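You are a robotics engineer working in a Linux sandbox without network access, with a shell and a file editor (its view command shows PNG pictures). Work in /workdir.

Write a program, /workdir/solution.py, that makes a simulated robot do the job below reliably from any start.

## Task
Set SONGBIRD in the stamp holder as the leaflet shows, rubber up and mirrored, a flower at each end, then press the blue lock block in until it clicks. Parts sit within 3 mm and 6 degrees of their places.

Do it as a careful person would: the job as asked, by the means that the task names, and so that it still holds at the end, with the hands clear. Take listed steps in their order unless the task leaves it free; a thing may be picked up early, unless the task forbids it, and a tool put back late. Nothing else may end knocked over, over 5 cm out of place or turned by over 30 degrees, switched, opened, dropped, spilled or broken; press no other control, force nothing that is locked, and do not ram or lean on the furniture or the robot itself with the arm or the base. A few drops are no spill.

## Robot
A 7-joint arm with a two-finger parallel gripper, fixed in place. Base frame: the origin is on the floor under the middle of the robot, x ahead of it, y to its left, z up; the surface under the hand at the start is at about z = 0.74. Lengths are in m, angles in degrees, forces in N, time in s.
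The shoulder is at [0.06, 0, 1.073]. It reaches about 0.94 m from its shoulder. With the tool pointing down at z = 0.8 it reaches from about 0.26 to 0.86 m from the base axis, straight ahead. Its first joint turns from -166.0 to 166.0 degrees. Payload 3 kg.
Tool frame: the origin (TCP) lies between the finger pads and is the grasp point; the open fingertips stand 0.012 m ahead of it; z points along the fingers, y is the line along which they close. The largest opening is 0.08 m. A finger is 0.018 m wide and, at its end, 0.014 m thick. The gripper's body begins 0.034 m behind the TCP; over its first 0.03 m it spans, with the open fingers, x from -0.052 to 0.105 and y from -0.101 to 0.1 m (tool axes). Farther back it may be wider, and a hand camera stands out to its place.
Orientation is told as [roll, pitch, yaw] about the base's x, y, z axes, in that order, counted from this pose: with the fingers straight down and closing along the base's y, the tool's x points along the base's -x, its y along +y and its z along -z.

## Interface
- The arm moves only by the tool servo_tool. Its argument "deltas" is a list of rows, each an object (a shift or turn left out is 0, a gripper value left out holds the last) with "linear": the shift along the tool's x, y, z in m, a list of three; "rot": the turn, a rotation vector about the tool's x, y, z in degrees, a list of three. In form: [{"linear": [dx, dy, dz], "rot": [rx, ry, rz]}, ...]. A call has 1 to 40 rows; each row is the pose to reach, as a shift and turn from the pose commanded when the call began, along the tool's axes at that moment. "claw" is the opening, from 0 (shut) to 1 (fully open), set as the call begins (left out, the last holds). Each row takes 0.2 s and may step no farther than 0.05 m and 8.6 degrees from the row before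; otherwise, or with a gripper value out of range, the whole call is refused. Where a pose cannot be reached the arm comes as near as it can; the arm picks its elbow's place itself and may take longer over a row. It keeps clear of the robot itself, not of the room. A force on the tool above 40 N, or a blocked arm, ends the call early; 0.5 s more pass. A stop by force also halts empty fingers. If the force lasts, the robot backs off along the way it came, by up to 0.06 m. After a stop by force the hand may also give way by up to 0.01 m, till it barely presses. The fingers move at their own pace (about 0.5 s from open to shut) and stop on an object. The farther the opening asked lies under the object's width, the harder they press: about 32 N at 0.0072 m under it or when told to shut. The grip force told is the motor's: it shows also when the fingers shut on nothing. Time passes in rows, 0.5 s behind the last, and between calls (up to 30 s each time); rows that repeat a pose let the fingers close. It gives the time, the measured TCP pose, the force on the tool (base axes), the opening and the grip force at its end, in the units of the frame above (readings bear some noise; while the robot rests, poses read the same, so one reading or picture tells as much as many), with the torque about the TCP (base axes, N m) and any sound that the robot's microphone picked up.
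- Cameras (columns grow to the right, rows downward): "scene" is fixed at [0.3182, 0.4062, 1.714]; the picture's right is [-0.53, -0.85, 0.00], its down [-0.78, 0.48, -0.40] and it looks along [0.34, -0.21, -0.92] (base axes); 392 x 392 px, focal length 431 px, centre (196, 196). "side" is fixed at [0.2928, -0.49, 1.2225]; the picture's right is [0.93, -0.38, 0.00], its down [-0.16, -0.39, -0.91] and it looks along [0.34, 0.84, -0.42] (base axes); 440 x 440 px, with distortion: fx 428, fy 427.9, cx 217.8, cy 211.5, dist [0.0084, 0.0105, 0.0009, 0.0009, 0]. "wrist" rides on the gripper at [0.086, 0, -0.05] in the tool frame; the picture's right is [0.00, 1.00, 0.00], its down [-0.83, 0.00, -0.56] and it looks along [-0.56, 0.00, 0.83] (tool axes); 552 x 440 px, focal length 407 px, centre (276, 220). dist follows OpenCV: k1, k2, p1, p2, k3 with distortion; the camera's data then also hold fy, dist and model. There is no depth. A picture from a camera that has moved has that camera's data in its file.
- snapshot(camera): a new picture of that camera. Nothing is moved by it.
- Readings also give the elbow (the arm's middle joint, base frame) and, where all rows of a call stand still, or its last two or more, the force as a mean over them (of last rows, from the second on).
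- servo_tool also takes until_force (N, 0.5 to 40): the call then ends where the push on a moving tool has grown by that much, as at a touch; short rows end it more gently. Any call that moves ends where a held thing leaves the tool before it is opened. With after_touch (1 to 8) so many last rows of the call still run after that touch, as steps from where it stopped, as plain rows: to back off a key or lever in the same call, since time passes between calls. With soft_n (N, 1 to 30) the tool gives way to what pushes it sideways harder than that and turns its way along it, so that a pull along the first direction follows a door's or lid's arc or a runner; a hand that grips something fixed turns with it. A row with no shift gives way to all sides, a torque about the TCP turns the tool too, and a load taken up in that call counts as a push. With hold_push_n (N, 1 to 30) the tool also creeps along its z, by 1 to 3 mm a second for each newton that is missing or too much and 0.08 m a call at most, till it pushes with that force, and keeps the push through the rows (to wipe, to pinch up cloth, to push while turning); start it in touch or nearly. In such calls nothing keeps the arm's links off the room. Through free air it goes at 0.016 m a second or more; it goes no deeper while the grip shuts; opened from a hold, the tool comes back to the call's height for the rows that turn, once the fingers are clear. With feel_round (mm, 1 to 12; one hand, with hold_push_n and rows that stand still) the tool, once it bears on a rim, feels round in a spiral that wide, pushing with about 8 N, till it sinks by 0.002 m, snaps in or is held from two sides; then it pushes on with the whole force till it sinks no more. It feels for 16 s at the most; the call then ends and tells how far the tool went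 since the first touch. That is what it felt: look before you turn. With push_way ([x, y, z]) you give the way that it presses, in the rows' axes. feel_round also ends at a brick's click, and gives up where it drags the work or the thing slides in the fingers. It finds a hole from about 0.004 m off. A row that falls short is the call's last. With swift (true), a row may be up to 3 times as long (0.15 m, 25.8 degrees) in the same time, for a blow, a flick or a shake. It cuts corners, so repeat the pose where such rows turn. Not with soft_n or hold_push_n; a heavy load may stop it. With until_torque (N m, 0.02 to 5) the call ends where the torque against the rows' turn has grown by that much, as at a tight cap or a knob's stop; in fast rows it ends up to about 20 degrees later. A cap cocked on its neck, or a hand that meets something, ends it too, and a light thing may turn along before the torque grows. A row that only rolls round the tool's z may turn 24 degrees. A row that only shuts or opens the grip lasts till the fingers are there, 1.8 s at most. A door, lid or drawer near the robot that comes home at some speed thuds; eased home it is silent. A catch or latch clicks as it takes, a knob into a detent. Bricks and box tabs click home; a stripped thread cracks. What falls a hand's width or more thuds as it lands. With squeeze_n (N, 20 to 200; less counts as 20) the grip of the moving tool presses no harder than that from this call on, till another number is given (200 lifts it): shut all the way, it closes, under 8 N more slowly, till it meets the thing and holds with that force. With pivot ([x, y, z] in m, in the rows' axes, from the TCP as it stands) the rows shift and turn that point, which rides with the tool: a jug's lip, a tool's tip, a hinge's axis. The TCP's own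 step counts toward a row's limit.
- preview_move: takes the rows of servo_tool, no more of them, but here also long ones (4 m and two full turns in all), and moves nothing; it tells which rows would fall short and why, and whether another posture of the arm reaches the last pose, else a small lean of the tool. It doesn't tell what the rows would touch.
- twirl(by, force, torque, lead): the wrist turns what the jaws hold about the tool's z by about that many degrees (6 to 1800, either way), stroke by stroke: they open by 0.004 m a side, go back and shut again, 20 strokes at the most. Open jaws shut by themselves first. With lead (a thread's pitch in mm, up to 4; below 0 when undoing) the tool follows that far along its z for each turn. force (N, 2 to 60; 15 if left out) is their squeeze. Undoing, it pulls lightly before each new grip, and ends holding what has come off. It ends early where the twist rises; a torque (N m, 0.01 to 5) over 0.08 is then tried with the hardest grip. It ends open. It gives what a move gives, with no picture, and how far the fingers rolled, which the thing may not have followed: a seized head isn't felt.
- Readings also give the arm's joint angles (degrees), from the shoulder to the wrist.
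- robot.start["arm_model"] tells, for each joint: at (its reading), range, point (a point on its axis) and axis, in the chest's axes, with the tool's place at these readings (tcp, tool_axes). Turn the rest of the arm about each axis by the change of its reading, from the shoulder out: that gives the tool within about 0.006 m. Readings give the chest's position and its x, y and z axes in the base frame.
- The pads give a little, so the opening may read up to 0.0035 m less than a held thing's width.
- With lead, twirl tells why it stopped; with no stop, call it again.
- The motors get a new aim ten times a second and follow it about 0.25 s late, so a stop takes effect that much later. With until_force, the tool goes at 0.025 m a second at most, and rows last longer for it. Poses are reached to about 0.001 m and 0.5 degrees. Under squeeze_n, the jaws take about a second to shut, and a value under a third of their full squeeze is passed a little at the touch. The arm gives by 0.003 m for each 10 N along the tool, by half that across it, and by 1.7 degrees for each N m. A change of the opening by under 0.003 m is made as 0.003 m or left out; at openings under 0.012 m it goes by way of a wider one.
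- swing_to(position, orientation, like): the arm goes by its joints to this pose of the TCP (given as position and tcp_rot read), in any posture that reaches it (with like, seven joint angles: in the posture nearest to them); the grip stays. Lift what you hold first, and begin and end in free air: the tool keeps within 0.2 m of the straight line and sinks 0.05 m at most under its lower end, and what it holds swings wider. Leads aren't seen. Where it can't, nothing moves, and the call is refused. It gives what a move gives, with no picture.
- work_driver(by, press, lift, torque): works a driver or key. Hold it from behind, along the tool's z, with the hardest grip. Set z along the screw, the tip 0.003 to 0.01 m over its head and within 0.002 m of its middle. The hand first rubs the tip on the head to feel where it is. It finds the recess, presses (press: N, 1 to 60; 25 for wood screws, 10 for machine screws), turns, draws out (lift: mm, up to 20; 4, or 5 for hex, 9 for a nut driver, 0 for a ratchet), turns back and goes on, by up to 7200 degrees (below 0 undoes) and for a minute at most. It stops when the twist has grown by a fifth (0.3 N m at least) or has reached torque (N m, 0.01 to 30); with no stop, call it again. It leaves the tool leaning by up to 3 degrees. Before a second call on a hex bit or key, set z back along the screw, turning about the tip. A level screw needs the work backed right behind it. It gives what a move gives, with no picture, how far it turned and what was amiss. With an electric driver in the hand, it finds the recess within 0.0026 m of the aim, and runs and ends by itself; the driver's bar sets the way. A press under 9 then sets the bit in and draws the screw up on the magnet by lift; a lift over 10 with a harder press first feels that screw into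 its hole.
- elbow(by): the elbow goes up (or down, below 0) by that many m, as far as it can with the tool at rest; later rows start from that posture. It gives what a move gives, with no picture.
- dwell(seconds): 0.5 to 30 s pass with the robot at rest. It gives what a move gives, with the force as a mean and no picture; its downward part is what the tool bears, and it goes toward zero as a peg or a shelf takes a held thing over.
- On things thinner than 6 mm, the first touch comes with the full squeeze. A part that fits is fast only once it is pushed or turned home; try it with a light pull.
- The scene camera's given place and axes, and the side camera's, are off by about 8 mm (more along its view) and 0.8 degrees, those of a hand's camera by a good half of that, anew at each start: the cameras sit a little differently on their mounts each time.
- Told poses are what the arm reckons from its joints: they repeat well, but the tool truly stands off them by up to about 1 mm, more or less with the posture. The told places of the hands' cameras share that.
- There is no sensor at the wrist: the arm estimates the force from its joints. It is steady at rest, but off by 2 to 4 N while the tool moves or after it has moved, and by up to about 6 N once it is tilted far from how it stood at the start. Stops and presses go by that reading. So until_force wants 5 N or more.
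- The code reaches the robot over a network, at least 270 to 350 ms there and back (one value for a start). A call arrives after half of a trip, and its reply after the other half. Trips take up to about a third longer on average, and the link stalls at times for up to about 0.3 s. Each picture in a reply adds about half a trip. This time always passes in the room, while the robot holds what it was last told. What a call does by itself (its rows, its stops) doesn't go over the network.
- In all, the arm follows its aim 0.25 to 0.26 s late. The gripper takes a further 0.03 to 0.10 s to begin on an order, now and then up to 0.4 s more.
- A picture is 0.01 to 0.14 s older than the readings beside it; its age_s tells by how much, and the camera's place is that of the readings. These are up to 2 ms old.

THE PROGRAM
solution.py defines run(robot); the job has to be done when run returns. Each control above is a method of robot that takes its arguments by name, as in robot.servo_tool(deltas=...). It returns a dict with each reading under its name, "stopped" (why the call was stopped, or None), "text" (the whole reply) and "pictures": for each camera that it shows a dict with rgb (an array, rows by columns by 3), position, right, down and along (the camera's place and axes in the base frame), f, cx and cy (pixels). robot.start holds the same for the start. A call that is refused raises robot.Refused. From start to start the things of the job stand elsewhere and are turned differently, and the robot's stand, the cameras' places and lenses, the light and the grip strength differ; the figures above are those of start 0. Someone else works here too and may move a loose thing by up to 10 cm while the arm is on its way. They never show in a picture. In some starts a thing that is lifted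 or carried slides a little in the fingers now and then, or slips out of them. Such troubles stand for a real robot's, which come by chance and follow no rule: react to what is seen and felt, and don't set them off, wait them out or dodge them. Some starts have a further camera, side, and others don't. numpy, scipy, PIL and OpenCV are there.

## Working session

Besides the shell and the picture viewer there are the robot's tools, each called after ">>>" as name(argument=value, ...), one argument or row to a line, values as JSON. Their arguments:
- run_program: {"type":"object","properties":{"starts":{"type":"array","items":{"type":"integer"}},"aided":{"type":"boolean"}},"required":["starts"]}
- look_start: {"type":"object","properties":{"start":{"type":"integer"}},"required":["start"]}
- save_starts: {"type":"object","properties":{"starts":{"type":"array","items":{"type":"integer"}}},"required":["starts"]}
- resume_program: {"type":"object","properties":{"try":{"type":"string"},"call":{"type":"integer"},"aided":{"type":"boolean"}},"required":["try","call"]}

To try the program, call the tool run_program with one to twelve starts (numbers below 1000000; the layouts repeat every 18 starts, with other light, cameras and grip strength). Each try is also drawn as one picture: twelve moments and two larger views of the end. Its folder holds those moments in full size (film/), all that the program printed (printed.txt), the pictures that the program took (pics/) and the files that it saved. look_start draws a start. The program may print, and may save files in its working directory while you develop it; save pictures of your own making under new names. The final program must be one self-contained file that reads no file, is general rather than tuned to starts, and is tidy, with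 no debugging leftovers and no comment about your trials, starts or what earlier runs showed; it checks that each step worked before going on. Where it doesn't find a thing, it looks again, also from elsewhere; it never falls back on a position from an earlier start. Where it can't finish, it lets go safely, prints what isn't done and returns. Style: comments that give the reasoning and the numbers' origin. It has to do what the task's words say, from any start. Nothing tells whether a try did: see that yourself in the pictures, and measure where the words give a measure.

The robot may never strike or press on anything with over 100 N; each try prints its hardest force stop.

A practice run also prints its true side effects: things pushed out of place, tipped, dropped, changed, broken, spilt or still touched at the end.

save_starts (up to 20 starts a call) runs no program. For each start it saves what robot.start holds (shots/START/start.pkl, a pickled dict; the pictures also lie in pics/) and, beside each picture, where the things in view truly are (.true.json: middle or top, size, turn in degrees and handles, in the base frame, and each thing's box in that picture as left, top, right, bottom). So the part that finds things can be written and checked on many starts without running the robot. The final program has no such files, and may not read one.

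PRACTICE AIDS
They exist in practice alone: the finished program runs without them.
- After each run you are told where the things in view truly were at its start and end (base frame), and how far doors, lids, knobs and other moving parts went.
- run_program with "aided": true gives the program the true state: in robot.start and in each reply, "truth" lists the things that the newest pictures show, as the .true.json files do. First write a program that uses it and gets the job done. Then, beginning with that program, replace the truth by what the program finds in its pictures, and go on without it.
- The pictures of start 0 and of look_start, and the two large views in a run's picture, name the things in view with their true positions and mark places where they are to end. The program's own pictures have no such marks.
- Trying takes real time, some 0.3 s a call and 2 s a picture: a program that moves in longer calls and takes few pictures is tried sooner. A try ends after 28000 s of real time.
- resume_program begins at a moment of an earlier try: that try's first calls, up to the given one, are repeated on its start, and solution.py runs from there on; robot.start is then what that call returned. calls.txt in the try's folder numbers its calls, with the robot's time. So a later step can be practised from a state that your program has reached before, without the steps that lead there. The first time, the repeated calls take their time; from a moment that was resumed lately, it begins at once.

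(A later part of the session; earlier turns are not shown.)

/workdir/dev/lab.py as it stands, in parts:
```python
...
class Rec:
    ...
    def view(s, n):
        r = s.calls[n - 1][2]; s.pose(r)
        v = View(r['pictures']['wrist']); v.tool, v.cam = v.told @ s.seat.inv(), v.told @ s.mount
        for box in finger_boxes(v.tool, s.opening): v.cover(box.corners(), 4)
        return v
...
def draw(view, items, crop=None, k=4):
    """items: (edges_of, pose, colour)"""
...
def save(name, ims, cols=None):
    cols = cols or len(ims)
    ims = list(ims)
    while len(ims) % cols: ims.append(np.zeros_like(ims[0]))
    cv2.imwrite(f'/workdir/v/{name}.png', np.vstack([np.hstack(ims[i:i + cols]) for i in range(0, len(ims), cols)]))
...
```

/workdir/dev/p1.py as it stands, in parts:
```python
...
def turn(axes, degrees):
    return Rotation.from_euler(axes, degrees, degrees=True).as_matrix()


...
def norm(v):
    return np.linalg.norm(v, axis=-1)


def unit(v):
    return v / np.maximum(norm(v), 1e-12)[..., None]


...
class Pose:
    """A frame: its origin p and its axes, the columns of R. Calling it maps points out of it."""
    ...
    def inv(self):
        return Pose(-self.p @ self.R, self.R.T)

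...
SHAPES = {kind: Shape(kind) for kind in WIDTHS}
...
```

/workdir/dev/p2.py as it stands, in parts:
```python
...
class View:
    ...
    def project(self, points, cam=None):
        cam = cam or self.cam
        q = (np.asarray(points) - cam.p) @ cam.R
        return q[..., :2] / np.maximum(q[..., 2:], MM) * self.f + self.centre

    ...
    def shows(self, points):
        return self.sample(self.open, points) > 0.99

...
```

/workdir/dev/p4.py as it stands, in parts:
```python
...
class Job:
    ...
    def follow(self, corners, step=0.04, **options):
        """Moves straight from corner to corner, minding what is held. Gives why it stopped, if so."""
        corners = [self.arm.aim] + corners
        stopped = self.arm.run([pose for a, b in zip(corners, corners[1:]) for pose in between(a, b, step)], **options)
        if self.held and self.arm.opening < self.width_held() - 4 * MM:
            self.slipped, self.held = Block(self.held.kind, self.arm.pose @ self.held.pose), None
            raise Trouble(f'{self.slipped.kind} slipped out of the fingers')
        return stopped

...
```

```bash
cd /workdir/dev; python3 rep.py 26 | sed 's/slipped out of the fingers/slip/g; s/tumbled/tb/g' | tr -d '\n' | sed 's/026_start/\n/g' | cut -c1-900; echo; cat > t34.py <<'E'
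from lab import *
ims = []; want = {}
for run, st in ((26, 1), (26, 6), (26, 12), (26, 16)):
    r = Rec(run, st)
    for n in r.states:
        if r.states[n]['held'] or not r.states[n]['holder']: continue
        T = [t for t in r.calls[n - 1][2].get('truth', []) if 'flower' in t['name'] and t.get('tilt', 0) < 3 and t['centre'][2] < .765]
        if not T: continue
        v = r.view(n)
        for t in T:
            p = Pose(t['centre'], turn('z', t['yaw'])); e = p.inv()(v.cam.p)
            if v.shows(p(SHAPES['flower'].body)).all():
                for side in (-1, 1):
                    q = side * unit(e)[1] / norm(e)
                    if q > want.get((st, side), (0,))[0]: want[st, side] = (q, v, p)
for k in sorted(want):
    q, v, p = want[k]; u, w = np.clip(v.project(p.p).astype(int), 50, [500, 390])
    im = draw(v, [], (u - 50, w - 50, u + 50, w + 50), 3).copy(); cv2.putText(im, str(k), (5, 20), 0, .6, (0, 255, 255), 2); ims.append(im)
save('a', ims, 4)
E
python3 t34.py
```

```text
1 cpu 46.11 Done: SO | shift;    FORCED flower [51. 38. 49.]; #43 flower slip;    FORCED I [ 51. -36.  50.]; #149 I slip; #166 I slip; odd; tb I 0.82 0.66 t90.5];    FORCED S [61. -0. 49.]; #369 S slip; odd; tb S 0.85 0.62 t89.4]; tb lock 0.91 0.95 t0.0]; #512 snap 22
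3 cpu 24.92 Done: SO |    FORCED flower [-23. -46.  52.]; #32 flower slip;    FORCED I [33. 38. 51.]; #131 I slip; odd;    FORCED S [62.  0. 51.]; #287 S slip; odd; tb S 0.74 0.77 t90.7]; #422 snap 15
6 cpu 67.40 Done: SO |    FORCED flower [63. -1. 50.]; #38 flower slip; odd; tb flower 0.9 0.76 t90.4];    FORCED R [-58.   1.  50.]; #153 R slip; odd; tb R 0.98 1.0 t179.7]; odd; tb R 0.89 0.71 t90.3];    FORCED O [-59.   1.  50.]; #398 O slip; odd; tb O 0.71 0.76 t89.7];    FORCED lock [ 65. -36.  49.]; #523 lock slip; odd; tb lock 0.96 0.94 t90.3]; tb lock 0.77 0.95 t0.3]; #590 snap 22
7 cpu 32.18 Done: SO | shift;    FORCED D [106.  20.  50.]; #65 D slip; odd; tb D 0.88 0.75 t89.7];    FORCED R [-44. -37.  51.]; #146 R slip;    FORCED lock [ 85. -38.  49.]; #396 lock slip; tb lock 0.96 0.95 t0.3]; #444 snap 22
8 cpu 39.83 Done: SO | shift;    FORCED D [ 33. -39.  50.]; #65 D slip; #124 slid 0,3,0;    FORCED I [ 63. -47.  51.]; #159 I slip; odd; tb I 0.88 0.72 t90.5];    FORCED B [-96. -28.  50.]; #237 B slip; #341 slid -0,3,-0; #410 lock slip; odd; tb lock 0.78 0.94 t90.0]; tb lock 0.92 0.93 t0.3]; #476 snap 30
11 cpu 61.65 Done: SO | shift;    FORCED D [ 49. -35.  51.]; #66 D slip;    FORCED R [-110.   -7.   50.]; #107 R slip; odd; tb R 0.74 0.78 t90.4]; #367 ROW BAD from 8;    FORCED lock [-97. -12.  52.]; #449 lock slip; tb lock 0.92 0.96 t90.2]; tb lock 0.92 0.95 t0.2]; tb lock 0.92 0.96 t0.4]; #528 lock has slid in the fingers; tb lock 0.9 0.95 t0.4]; #574 snap 22
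12 cpu 47.55 Done: SO |    FORCED flower [-128.  -39.   50.]; #30 flower slip; odd; tb flower 0.88 0.82 t90.1]; #63 slid -2,-0,-0;    FORCED I [ 77. -47.  48.]; #184 I slip; odd; tb I 0.88 0.89 t89.6]; #286 G slip; #305 slid 0,2,0;    FORCED S [-58.  -1.  51.]; #383 S slip; odd; #402 gone I; tb S 0.77 0.69 t89.9]; tb S 0.89 0.72 t90.7]; #487 flower slip; #539 snap 15
16 cpu 60.36 Done: SO |    FORCED flower [62. -0. 51.]; #30 flower slip; odd; tb flower 0.52 1.0 t154.6]; odd; tb flower 0.84 0.84 t90.0];    FORCED R [61.  0. 51.]; #160 R slip; odd; tb R 0.84 0.75 t90.8];    FORCED O [60.  0. 50.]; #373 O slip; odd; tb O 0.93 0.83 t89.7];    FORCED lock [117.  48.  50.]; #516 lock slip; tb lock 0.97 0.96 t0.1]; #560 snap 30
```

View /workdir/v/a.png

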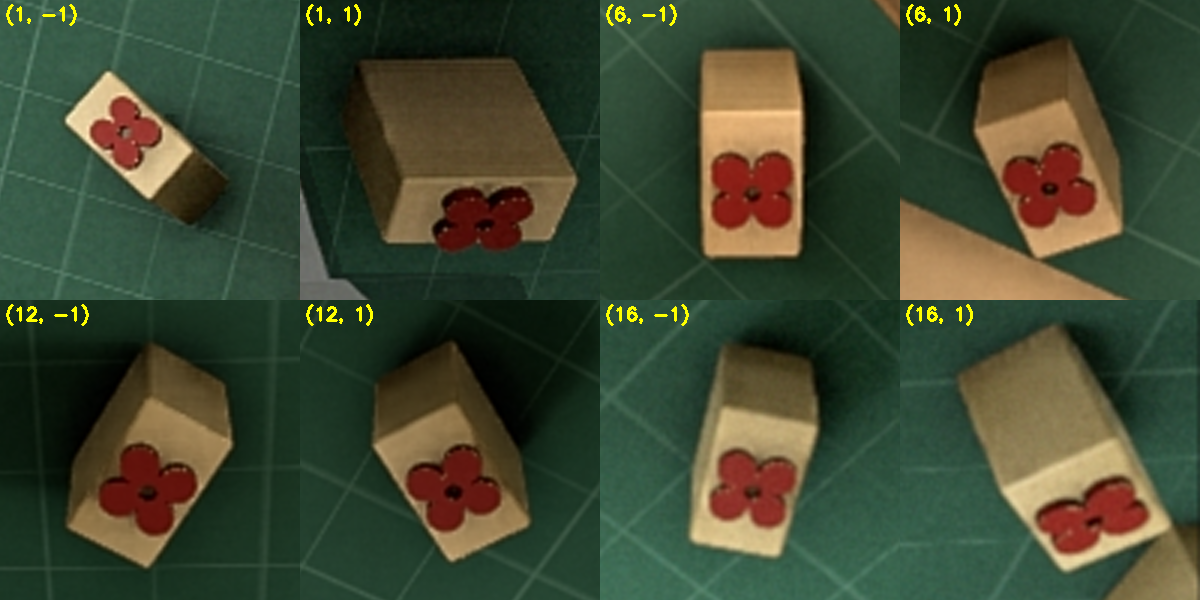

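```bash
cd /workdir/dev; ls; wc -l p?.py; cat build.sh; cat p1.py
```

```text
base0.py
build.sh
core.py
drops.py
ed.py
ex.py
exams.pkl
exams.py
exp.py
g0.pkl
g1.pkl
geo.py
glyphs.txt
h0.pkl
h1.pkl
harness.py
helds.pkl
helds.py
items.pkl
lab.py
layouts.pkl
leaf.pkl
meas1.pkl
meas1.py
meas2.py
meas3.py
meas4.pkl
meas4.py
meas5.py
meas6.py
meas7.py
mkx.sh
o1.txt
o2.txt
old
p1.py
p2.py
p3.py
p4.py
p4_old.py
rep.py
sh24.sh
show.py
t1.py
t10.py
t11.py
t12.py
t13.py
t14.py
t15.py
t16.py
t17.py
t18.py
t19.py
t2.py
t20.py
t21.py
t22.py
t23.py
t24.py
t25.py
t26.py
t27.py
t28.py
t29.py
t3.py
t30.py
t31.py
t32.py
t33.py
t34.py
t4.py
t5.py
t6.py
t7.py
t8.py
t9.py
truths.pkl
x1.py
x2.py
x3.py
x4.py
x5.py
x6.py
x7.py
x8.py
   274 p1.py
   492 p2.py
   213 p3.py
   893 p4.py
  1872 total
#!/bin/bash
cd /workdir/dev
if [ "$1" = final ]; then cat p1.py p2.py p3.py p4.py | grep -v '# DEV$' > ../solution.py; else cat p1.py p2.py p3.py p4.py harness.py $2 > ../solution.py; fi
python3 -m py_compile ../solution.py && rm -rf ../__pycache__
"""Sets SONGBIRD in the stamp holder, a flower at each end, and presses the lock block home.

The scene camera only tells where the mat lies. All else is measured with the wrist camera, by
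fitting the edges of each thing's shape to its pictures. The trough leaves 0.45 mm a side, so the
camera's true seat on the hand is worked out first, and each part is measured in the fingers, in
the same picture as the trough, before it is lowered.

Lengths are in m and angles in degrees unless a name or a factor MM says otherwise.
"""
import functools
import itertools
from collections import namedtuple

import cv2
import numpy as np
from scipy.ndimage import gaussian_filter1d, map_coordinates
from scipy.spatial import ConvexHull
from scipy.spatial.transform import Rotation

MM = 0.001
DEG = np.pi / 180
UP = np.array([0.0, 0.0, 1.0])


class Trouble(Exception):
    """A step did not work out: look again and try anew."""


# ------------------------------------------------------------------------------------ geometry

def turn(axes, degrees):
    return Rotation.from_euler(axes, degrees, degrees=True).as_matrix()


def spin(vector):
    """The rotation matrix of a rotation vector (radians)."""
    return cv2.Rodrigues(np.array(vector, float))[0]


def spin_of(R):
    return Rotation.from_matrix(R).as_rotvec()


def wrap(degrees):
    return (degrees + 180) % 360 - 180


def norm(v):
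    return np.linalg.norm(v, axis=-1)


def unit(v):
    return v / np.maximum(norm(v), 1e-12)[..., None]


def grid(*axes):
    """All combinations of the values given for each axis, as rows."""
    return np.array(list(itertools.product(*axes)), float)


class Pose:
    """A frame: its origin p and its axes, the columns of R. Calling it maps points out of it."""

    def __init__(self, p=(0, 0, 0), R=np.eye(3)):
        self.p, self.R = np.array(p, float), np.array(R, float)

    def __call__(self, points):
        return np.asarray(points) @ self.R.T + self.p

    def __matmul__(self, other):
        return Pose(self(other.p), self.R @ other.R)

    def inv(self):
        return Pose(-self.p @ self.R, self.R.T)

    def shifted(self, by):
        return Pose(self.p + by, self.R)

    def at_height(self, z):
        return Pose([self.p[0], self.p[1], z], self.R)

    def nudged(self, step, axes):
        """Shifted by step[:3] and turned in place by step[3:] (radians), both in the given axes."""
        return Pose(self.p + axes @ step[:3], spin(axes @ step[3:]) @ self.R)

    def step_to(self, other, axes):
        """The step that nudges this pose into the other."""
        return np.r_[(other.p - self.p) @ axes, spin_of(other.R @ self.R.T) @ axes]

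    def near(self, other, length, degrees):
        step = self.step_to(other, np.eye(3))
        return norm(step[:3]) < length and norm(step[3:]) < degrees * DEG

    @property
    def yaw(self):
        return np.arctan2(self.R[1, 0], self.R[0, 0]) / DEG

    @property
    def tilt(self):
        return np.arccos(np.clip(self.R[2, 2], -1, 1)) / DEG


class Box:
    """A block of space between two corners in a frame."""

    def __init__(self, frame, low, high):
        self.pose = frame @ Pose((np.array(low) + high) / 2)
        self.half = (np.array(high) - low) / 2

    def corners(self):
        return self.pose(grid((-1, 1), (-1, 1), (-1, 1)) * self.half)

    def distance(self, points):
        """How far the points lie outside; below 0 inside."""
        out = abs((points - self.pose.p) @ self.pose.R) - self.half
        return norm(np.maximum(out, 0)) + np.minimum(out.max(-1), 0)

    def cuts(self, eye, points, share):
        """Whether the rays from the eye to the points meet the box within that share of their way."""
        start, way = (eye - self.pose.p) @ self.pose.R, (points - eye) @ self.pose.R
        way = np.where(abs(way) < 1e-9, 1e-9, way)
        a, b = (-self.half - start) / way, (self.half - start) / way
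        enter, leave = np.minimum(a, b).max(-1), np.maximum(a, b).min(-1)
        return (enter < leave) & (enter < share) & (leave > 0)


def along_loop(corners, step):
    """Points spread along a closed line of 3-D corners, and the line's direction at each."""
    sides = np.roll(corners, -1, 0) - corners
    counts = np.round(norm(sides) / step).astype(int)
    side = np.repeat(np.arange(len(corners)), counts)
    share = np.concatenate([(np.arange(n) + 0.5) / n for n in counts if n])
    return corners[side] + sides[side] * share[:, None], unit(sides[side])


def rectangle(half_x, half_y, z=0.0):
    return np.array([[-half_x, -half_y, z], [half_x, -half_y, z], [half_x, half_y, z], [-half_x, half_y, z]])


# ------------------------------------------------------------------------------------ the things
# All sizes were measured in calibrated close-ups of the kit.

# The leaflet's order of setting, from the plain end of the trough to the end marked LOCK. The
# rubber is mirrored, so the word runs backwards; the letters' feet point to the label's side.
ROW = ['flower', *reversed('SONGBIRD'), 'flower', 'lock']

# A block's frame: the middle of its body, x along the word, y to the letter's head, z to the rubber.
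WIDTHS = {'flower': 15.4, 'A': 18.4, 'B': 17.1, 'D': 17.2, 'E': 16.0, 'G': 18.3, 'I': 11.0, 'N': 16.7,
          'O': 18.7, 'R': 17.7, 'S': 16.6, 'T': 17.0, 'lock': 22.0}            # mm; A, E, T are spares
HALF_LENGTH, HALF_HEIGHT, RUBBER_TOP = 13 * MM, 12 * MM, 13.7 * MM
# These look (nearly) alike when turned half round. The small letter printed on the foot's face tells.
TWO_WAY = ('I', 'N', 'O', 'S')

# The rubber's outlines from above, in 0.1 mm: counter-clockwise, then any holes, clockwise.
GLYPHS = {
    'flower': '-42,-62 -27,-63 -13,-56 0,-42 13,-56 27,-63 42,-62 55,-55 62,-42 63,-27 56,-13 42,0 56,13 '
              '63,27 62,42 55,55 42,62 27,63 13,56 0,42 -13,56 -27,63 -42,62 -55,55 -62,42 -63,27 -56,13 '
              '-42,0 -56,-13 -63,-27 -62,-42 -55,-55',
    'A': '-77,-99 -47,-99 -31,-50 31,-50 47,-99 77,-99 19,99 -19,99 / -20,-15 0,48 20,-15',
    'B': '71,-99 71,99 -17,99 -39,92 -55,78 -61,63 -61,36 -53,18 -40,5 -54,-3 -65,-15 -72,-38 -67,-68 '
         '-55,-85 -38,-96 -24,-99 / 39,-68 -15,-68 -30,-63 -38,-49 -37,-30 -28,-17 -7,-12 39,-12 / '
         '38,19 -8,19 -21,24 -27,36 -26,57 -18,66 -1,69 38,69',
    'D': '72,-99 72,99 6,99 -19,94 -43,81 -58,62 -71,19 -70,-21 -58,-61 -40,-84 -22,-94 -4,-99 / '
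         '39,-67 4,-67 -12,-62 -24,-51 -31,-38 -39,-12 -38,18 -28,45 -10,62 0,66 39,66',
    'E': '66,-99 66,99 -61,99 -61,68 31,68 31,18 -55,18 -55,-14 31,-14 31,-67 -66,-67 -66,-99',
    'G': '20,-98 43,-87 64,-64 75,-31 77,-4 75,30 65,62 43,87 12,99 -24,98 -41,92 -61,77 -74,50 -46,40 '
         '-36,55 -14,67 4,68 25,58 39,40 44,3 38,-37 25,-57 8,-66 -23,-65 -47,-54 -47,-24 -10,-24 -10,4 '
         '-77,4 -77,-69 -55,-87 -24,-98',
    'I': '-17,-99 17,-99 17,99 -17,99',
    'N': '-69,-99 -32,-99 39,37 39,-99 69,-99 69,99 32,99 -39,-37 -39,99 -69,99',
    'O': '15,-99 45,-86 63,-66 78,-22 78,22 63,66 45,86 15,99 -15,99 -45,86 -63,66 -78,22 -78,-22 -63,-66 '
         '-45,-86 -15,-99 / 0,-68 -20,-63 -36,-48 -46,-15 -46,15 -36,48 -20,63 0,68 20,63 36,48 46,15 '
         '46,-15 36,-48 20,-63',
    'R': '-73,-99 -38,-99 0,-23 41,-23 41,-99 73,-99 73,99 -26,98 -43,90 -58,76 -66,56 -64,20 -54,0 '
         '-33,-17 / 40,10 -11,10 -23,13 -31,22 -33,48 -22,64 -7,68 40,68',
    'S': '41,-92 55,-81 68,-49 39,-43 34,-54 21,-66 7,-70 -15,-69 -31,-60 -36,-50 -35,-36 -23,-22 33,-4 '
         '54,14 60,27 61,58 53,77 37,91 13,98 -30,95 -50,84 -63,53 -34,47 -27,60 -7,71 9,71 25,62 29,44 '
         '17,26 -32,11 -57,-5 -67,-24 -67,-60 -58,-79 -41,-93 -22,-98 22,-99',
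    'T': '-17,-99 17,-99 17,67 71,67 71,99 -71,99 -71,67 -17,67',
}

# The holder's frame: the middle of the brass rim's top, x to the LOCK end, the label on the -y side.
RIM_HALF = (100.35 * MM, 19.6 * MM)
TROUGH_END, TROUGH_DEPTH, PIN_X = 94.55 * MM, 10 * MM, 82.85 * MM
BASE_LOW, BASE_HIGH = np.array([-112, -34, -28]) * MM, np.array([112, 34, -12]) * MM
HOLDER_PARTS = [(BASE_LOW, BASE_HIGH)] + [np.array(corners) * MM for corners in (     # floor, walls and pin
    ((-100, -19, -12), (100, 19, -10)), ((-100.35, -19.6, -12), (100.35, -13.45, 0)), ((-100.35, 13.45, -12), (100.35, 19.6, 0)),
    ((-100.35, -19.6, -12), (-94.55, 19.6, 0)), ((94.55, -19.6, -12), (100.35, 19.6, 0)), ((81, -2, -10), (85, 2, -1)))]
LABEL = grid(np.linspace(74, 91, 9), np.linspace(-31, -23, 5), [-12]) * MM
PLAY = 0.2 * MM     # a block's share of the 2.3 mm that are left between the plain end and the lock

# The mat's frame: the middle of its top, x away from the robot.
MAT_HALF, MAT_THICKNESS, TABLE_Z = (0.155, 0.42), 9 * MM, 0.74
RAILS = [((0.101, y, 0), (0.109, y + 0.24, 0.006)) for y in (-0.36, 0.12)]
# The leaflet, an A3 sheet, stands somewhere 15 mm or more behind the mat and leans back by 27
# degrees. The walls are farther than 0.17 m behind the mat and 0.19 m from its ends.
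LEAFLET_FOOT, LEAFLET_HALF, LEAFLET_LEAN = 0.170, 0.21, 27
WALLS = [((0.325, -2, -1), (1, 2, 2)), ((-0.15, 0.61, -1), (1, 2, 2)), ((-0.15, -2, -1), (1, -0.61, 2))]


def place_in_row(index):
    """Where the part with that index belongs, in the holder's frame."""
    x = -TROUGH_END + (sum(WIDTHS[kind] for kind in ROW[:index]) + WIDTHS[ROW[index]] / 2) * MM
    return Pose([PIN_X if ROW[index] == 'lock' else x + (index + 1) * PLAY, 0, HALF_HEIGHT - TROUGH_DEPTH])


def in_place(index, pose):
    """The task allows 3 mm and 6 degrees; the rest is left for the error of measuring. The lock
    stands up to 2 mm high till it is pressed."""
    off = place_in_row(index).step_to(pose, np.eye(3))
    highest = (4 if ROW[index] == 'lock' else 2.5) * MM
    return norm(off[:2]) < 2.7 * MM and abs(off[2]) < highest and norm(off[3:]) < 4 * DEG


class Shape:
    """A kind of block: the corners and edges of its body and the outline of its rubber."""

    def __init__(self, kind):
        x, y, z = self.half = np.array([WIDTHS[kind] * MM / 2, HALF_LENGTH, HALF_HEIGHT])
        if kind == 'lock':
            # Its foot tapers by 2.5 mm a side over 6 mm, so that it wedges the row together.
            self.body = corners = np.r_[rectangle(x, y, z), rectangle(x, y, 6 * MM - z), rectangle(x - 2.5 * MM, y, -z)]
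            self.top, self.loops = HALF_HEIGHT, []
        else:
            # The wood's edges are rounded; a 0.4 mm bevel gives the same outline.
            signs = grid((-1, 1), (-1, 1), (-1, 1))
            self.body = np.concatenate([signs * (self.half - 0.4 * MM * (1 - axis)) for axis in np.eye(3)])
            corners, self.top = signs * (self.half - 0.2 * MM), RUBBER_TOP
            flat = [np.array([xy.split(',') for xy in loop.split()], float) for loop in GLYPHS[kind].split('/')]
            self.loops = [np.c_[loop * 0.1 * MM, np.full(len(loop), RUBBER_TOP)] for loop in flat]
            self.glyph, self.glyph_way = map(np.concatenate, zip(*(along_loop(c, 1.5 * MM) for c in self.loops)))
        # Each edge as its two ends and the normals of the two faces that meet there.
        hull = ConvexHull(corners)
        normals = hull.equations[:, :3]
        self.edges = np.array([[*corners[np.delete(hull.simplices[i], k)], normals[i], normals[j]]
                               for (i, k), j in np.ndenumerate(hull.neighbors) if i < j and normals[i] @ normals[j] < 0.99])

    def box(self, pose):
        return Box(pose, -self.half, [*self.half[:2], self.top])


SHAPES = {kind: Shape(kind) for kind in WIDTHS}


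def resting_face(shape, up):
    """The outward normal of the face that a block falls on if the vertical runs so in its frame,
    and how far its middle is then towards tipping over, from 0 (flat) to 1 (on the balance)."""
    shares = abs(up) / shape.half
    most = shares.max(-1, keepdims=True)
    return -np.sign(up) * (shares == most), np.median(shares, -1) / most[..., 0]


def settled(shape, pose, level):
    """The pose in which a block, let go like that, comes to lie on that level."""
    face = resting_face(shape, pose.R[2])[0]
    axis = np.cross(pose.R @ face, -UP)
    return Pose(pose.p, spin(unit(axis) * np.arcsin(norm(axis))) @ pose.R).at_height(level + abs(face) @ shape.half)


class Block:
    """A block as last seen. sure tells whether it is known which way round it is."""

    def __init__(self, kind, pose, sure=False, seen_from=np.inf):
        self.kind, self.pose, self.seen_from = kind, pose, seen_from
        self.sure = sure or kind not in TWO_WAY
        self.shape = SHAPES[kind]

    @property
    def box(self):
        return self.shape.box(self.pose)

    @property
    def upright(self):
        return self.pose.tilt < 12
```

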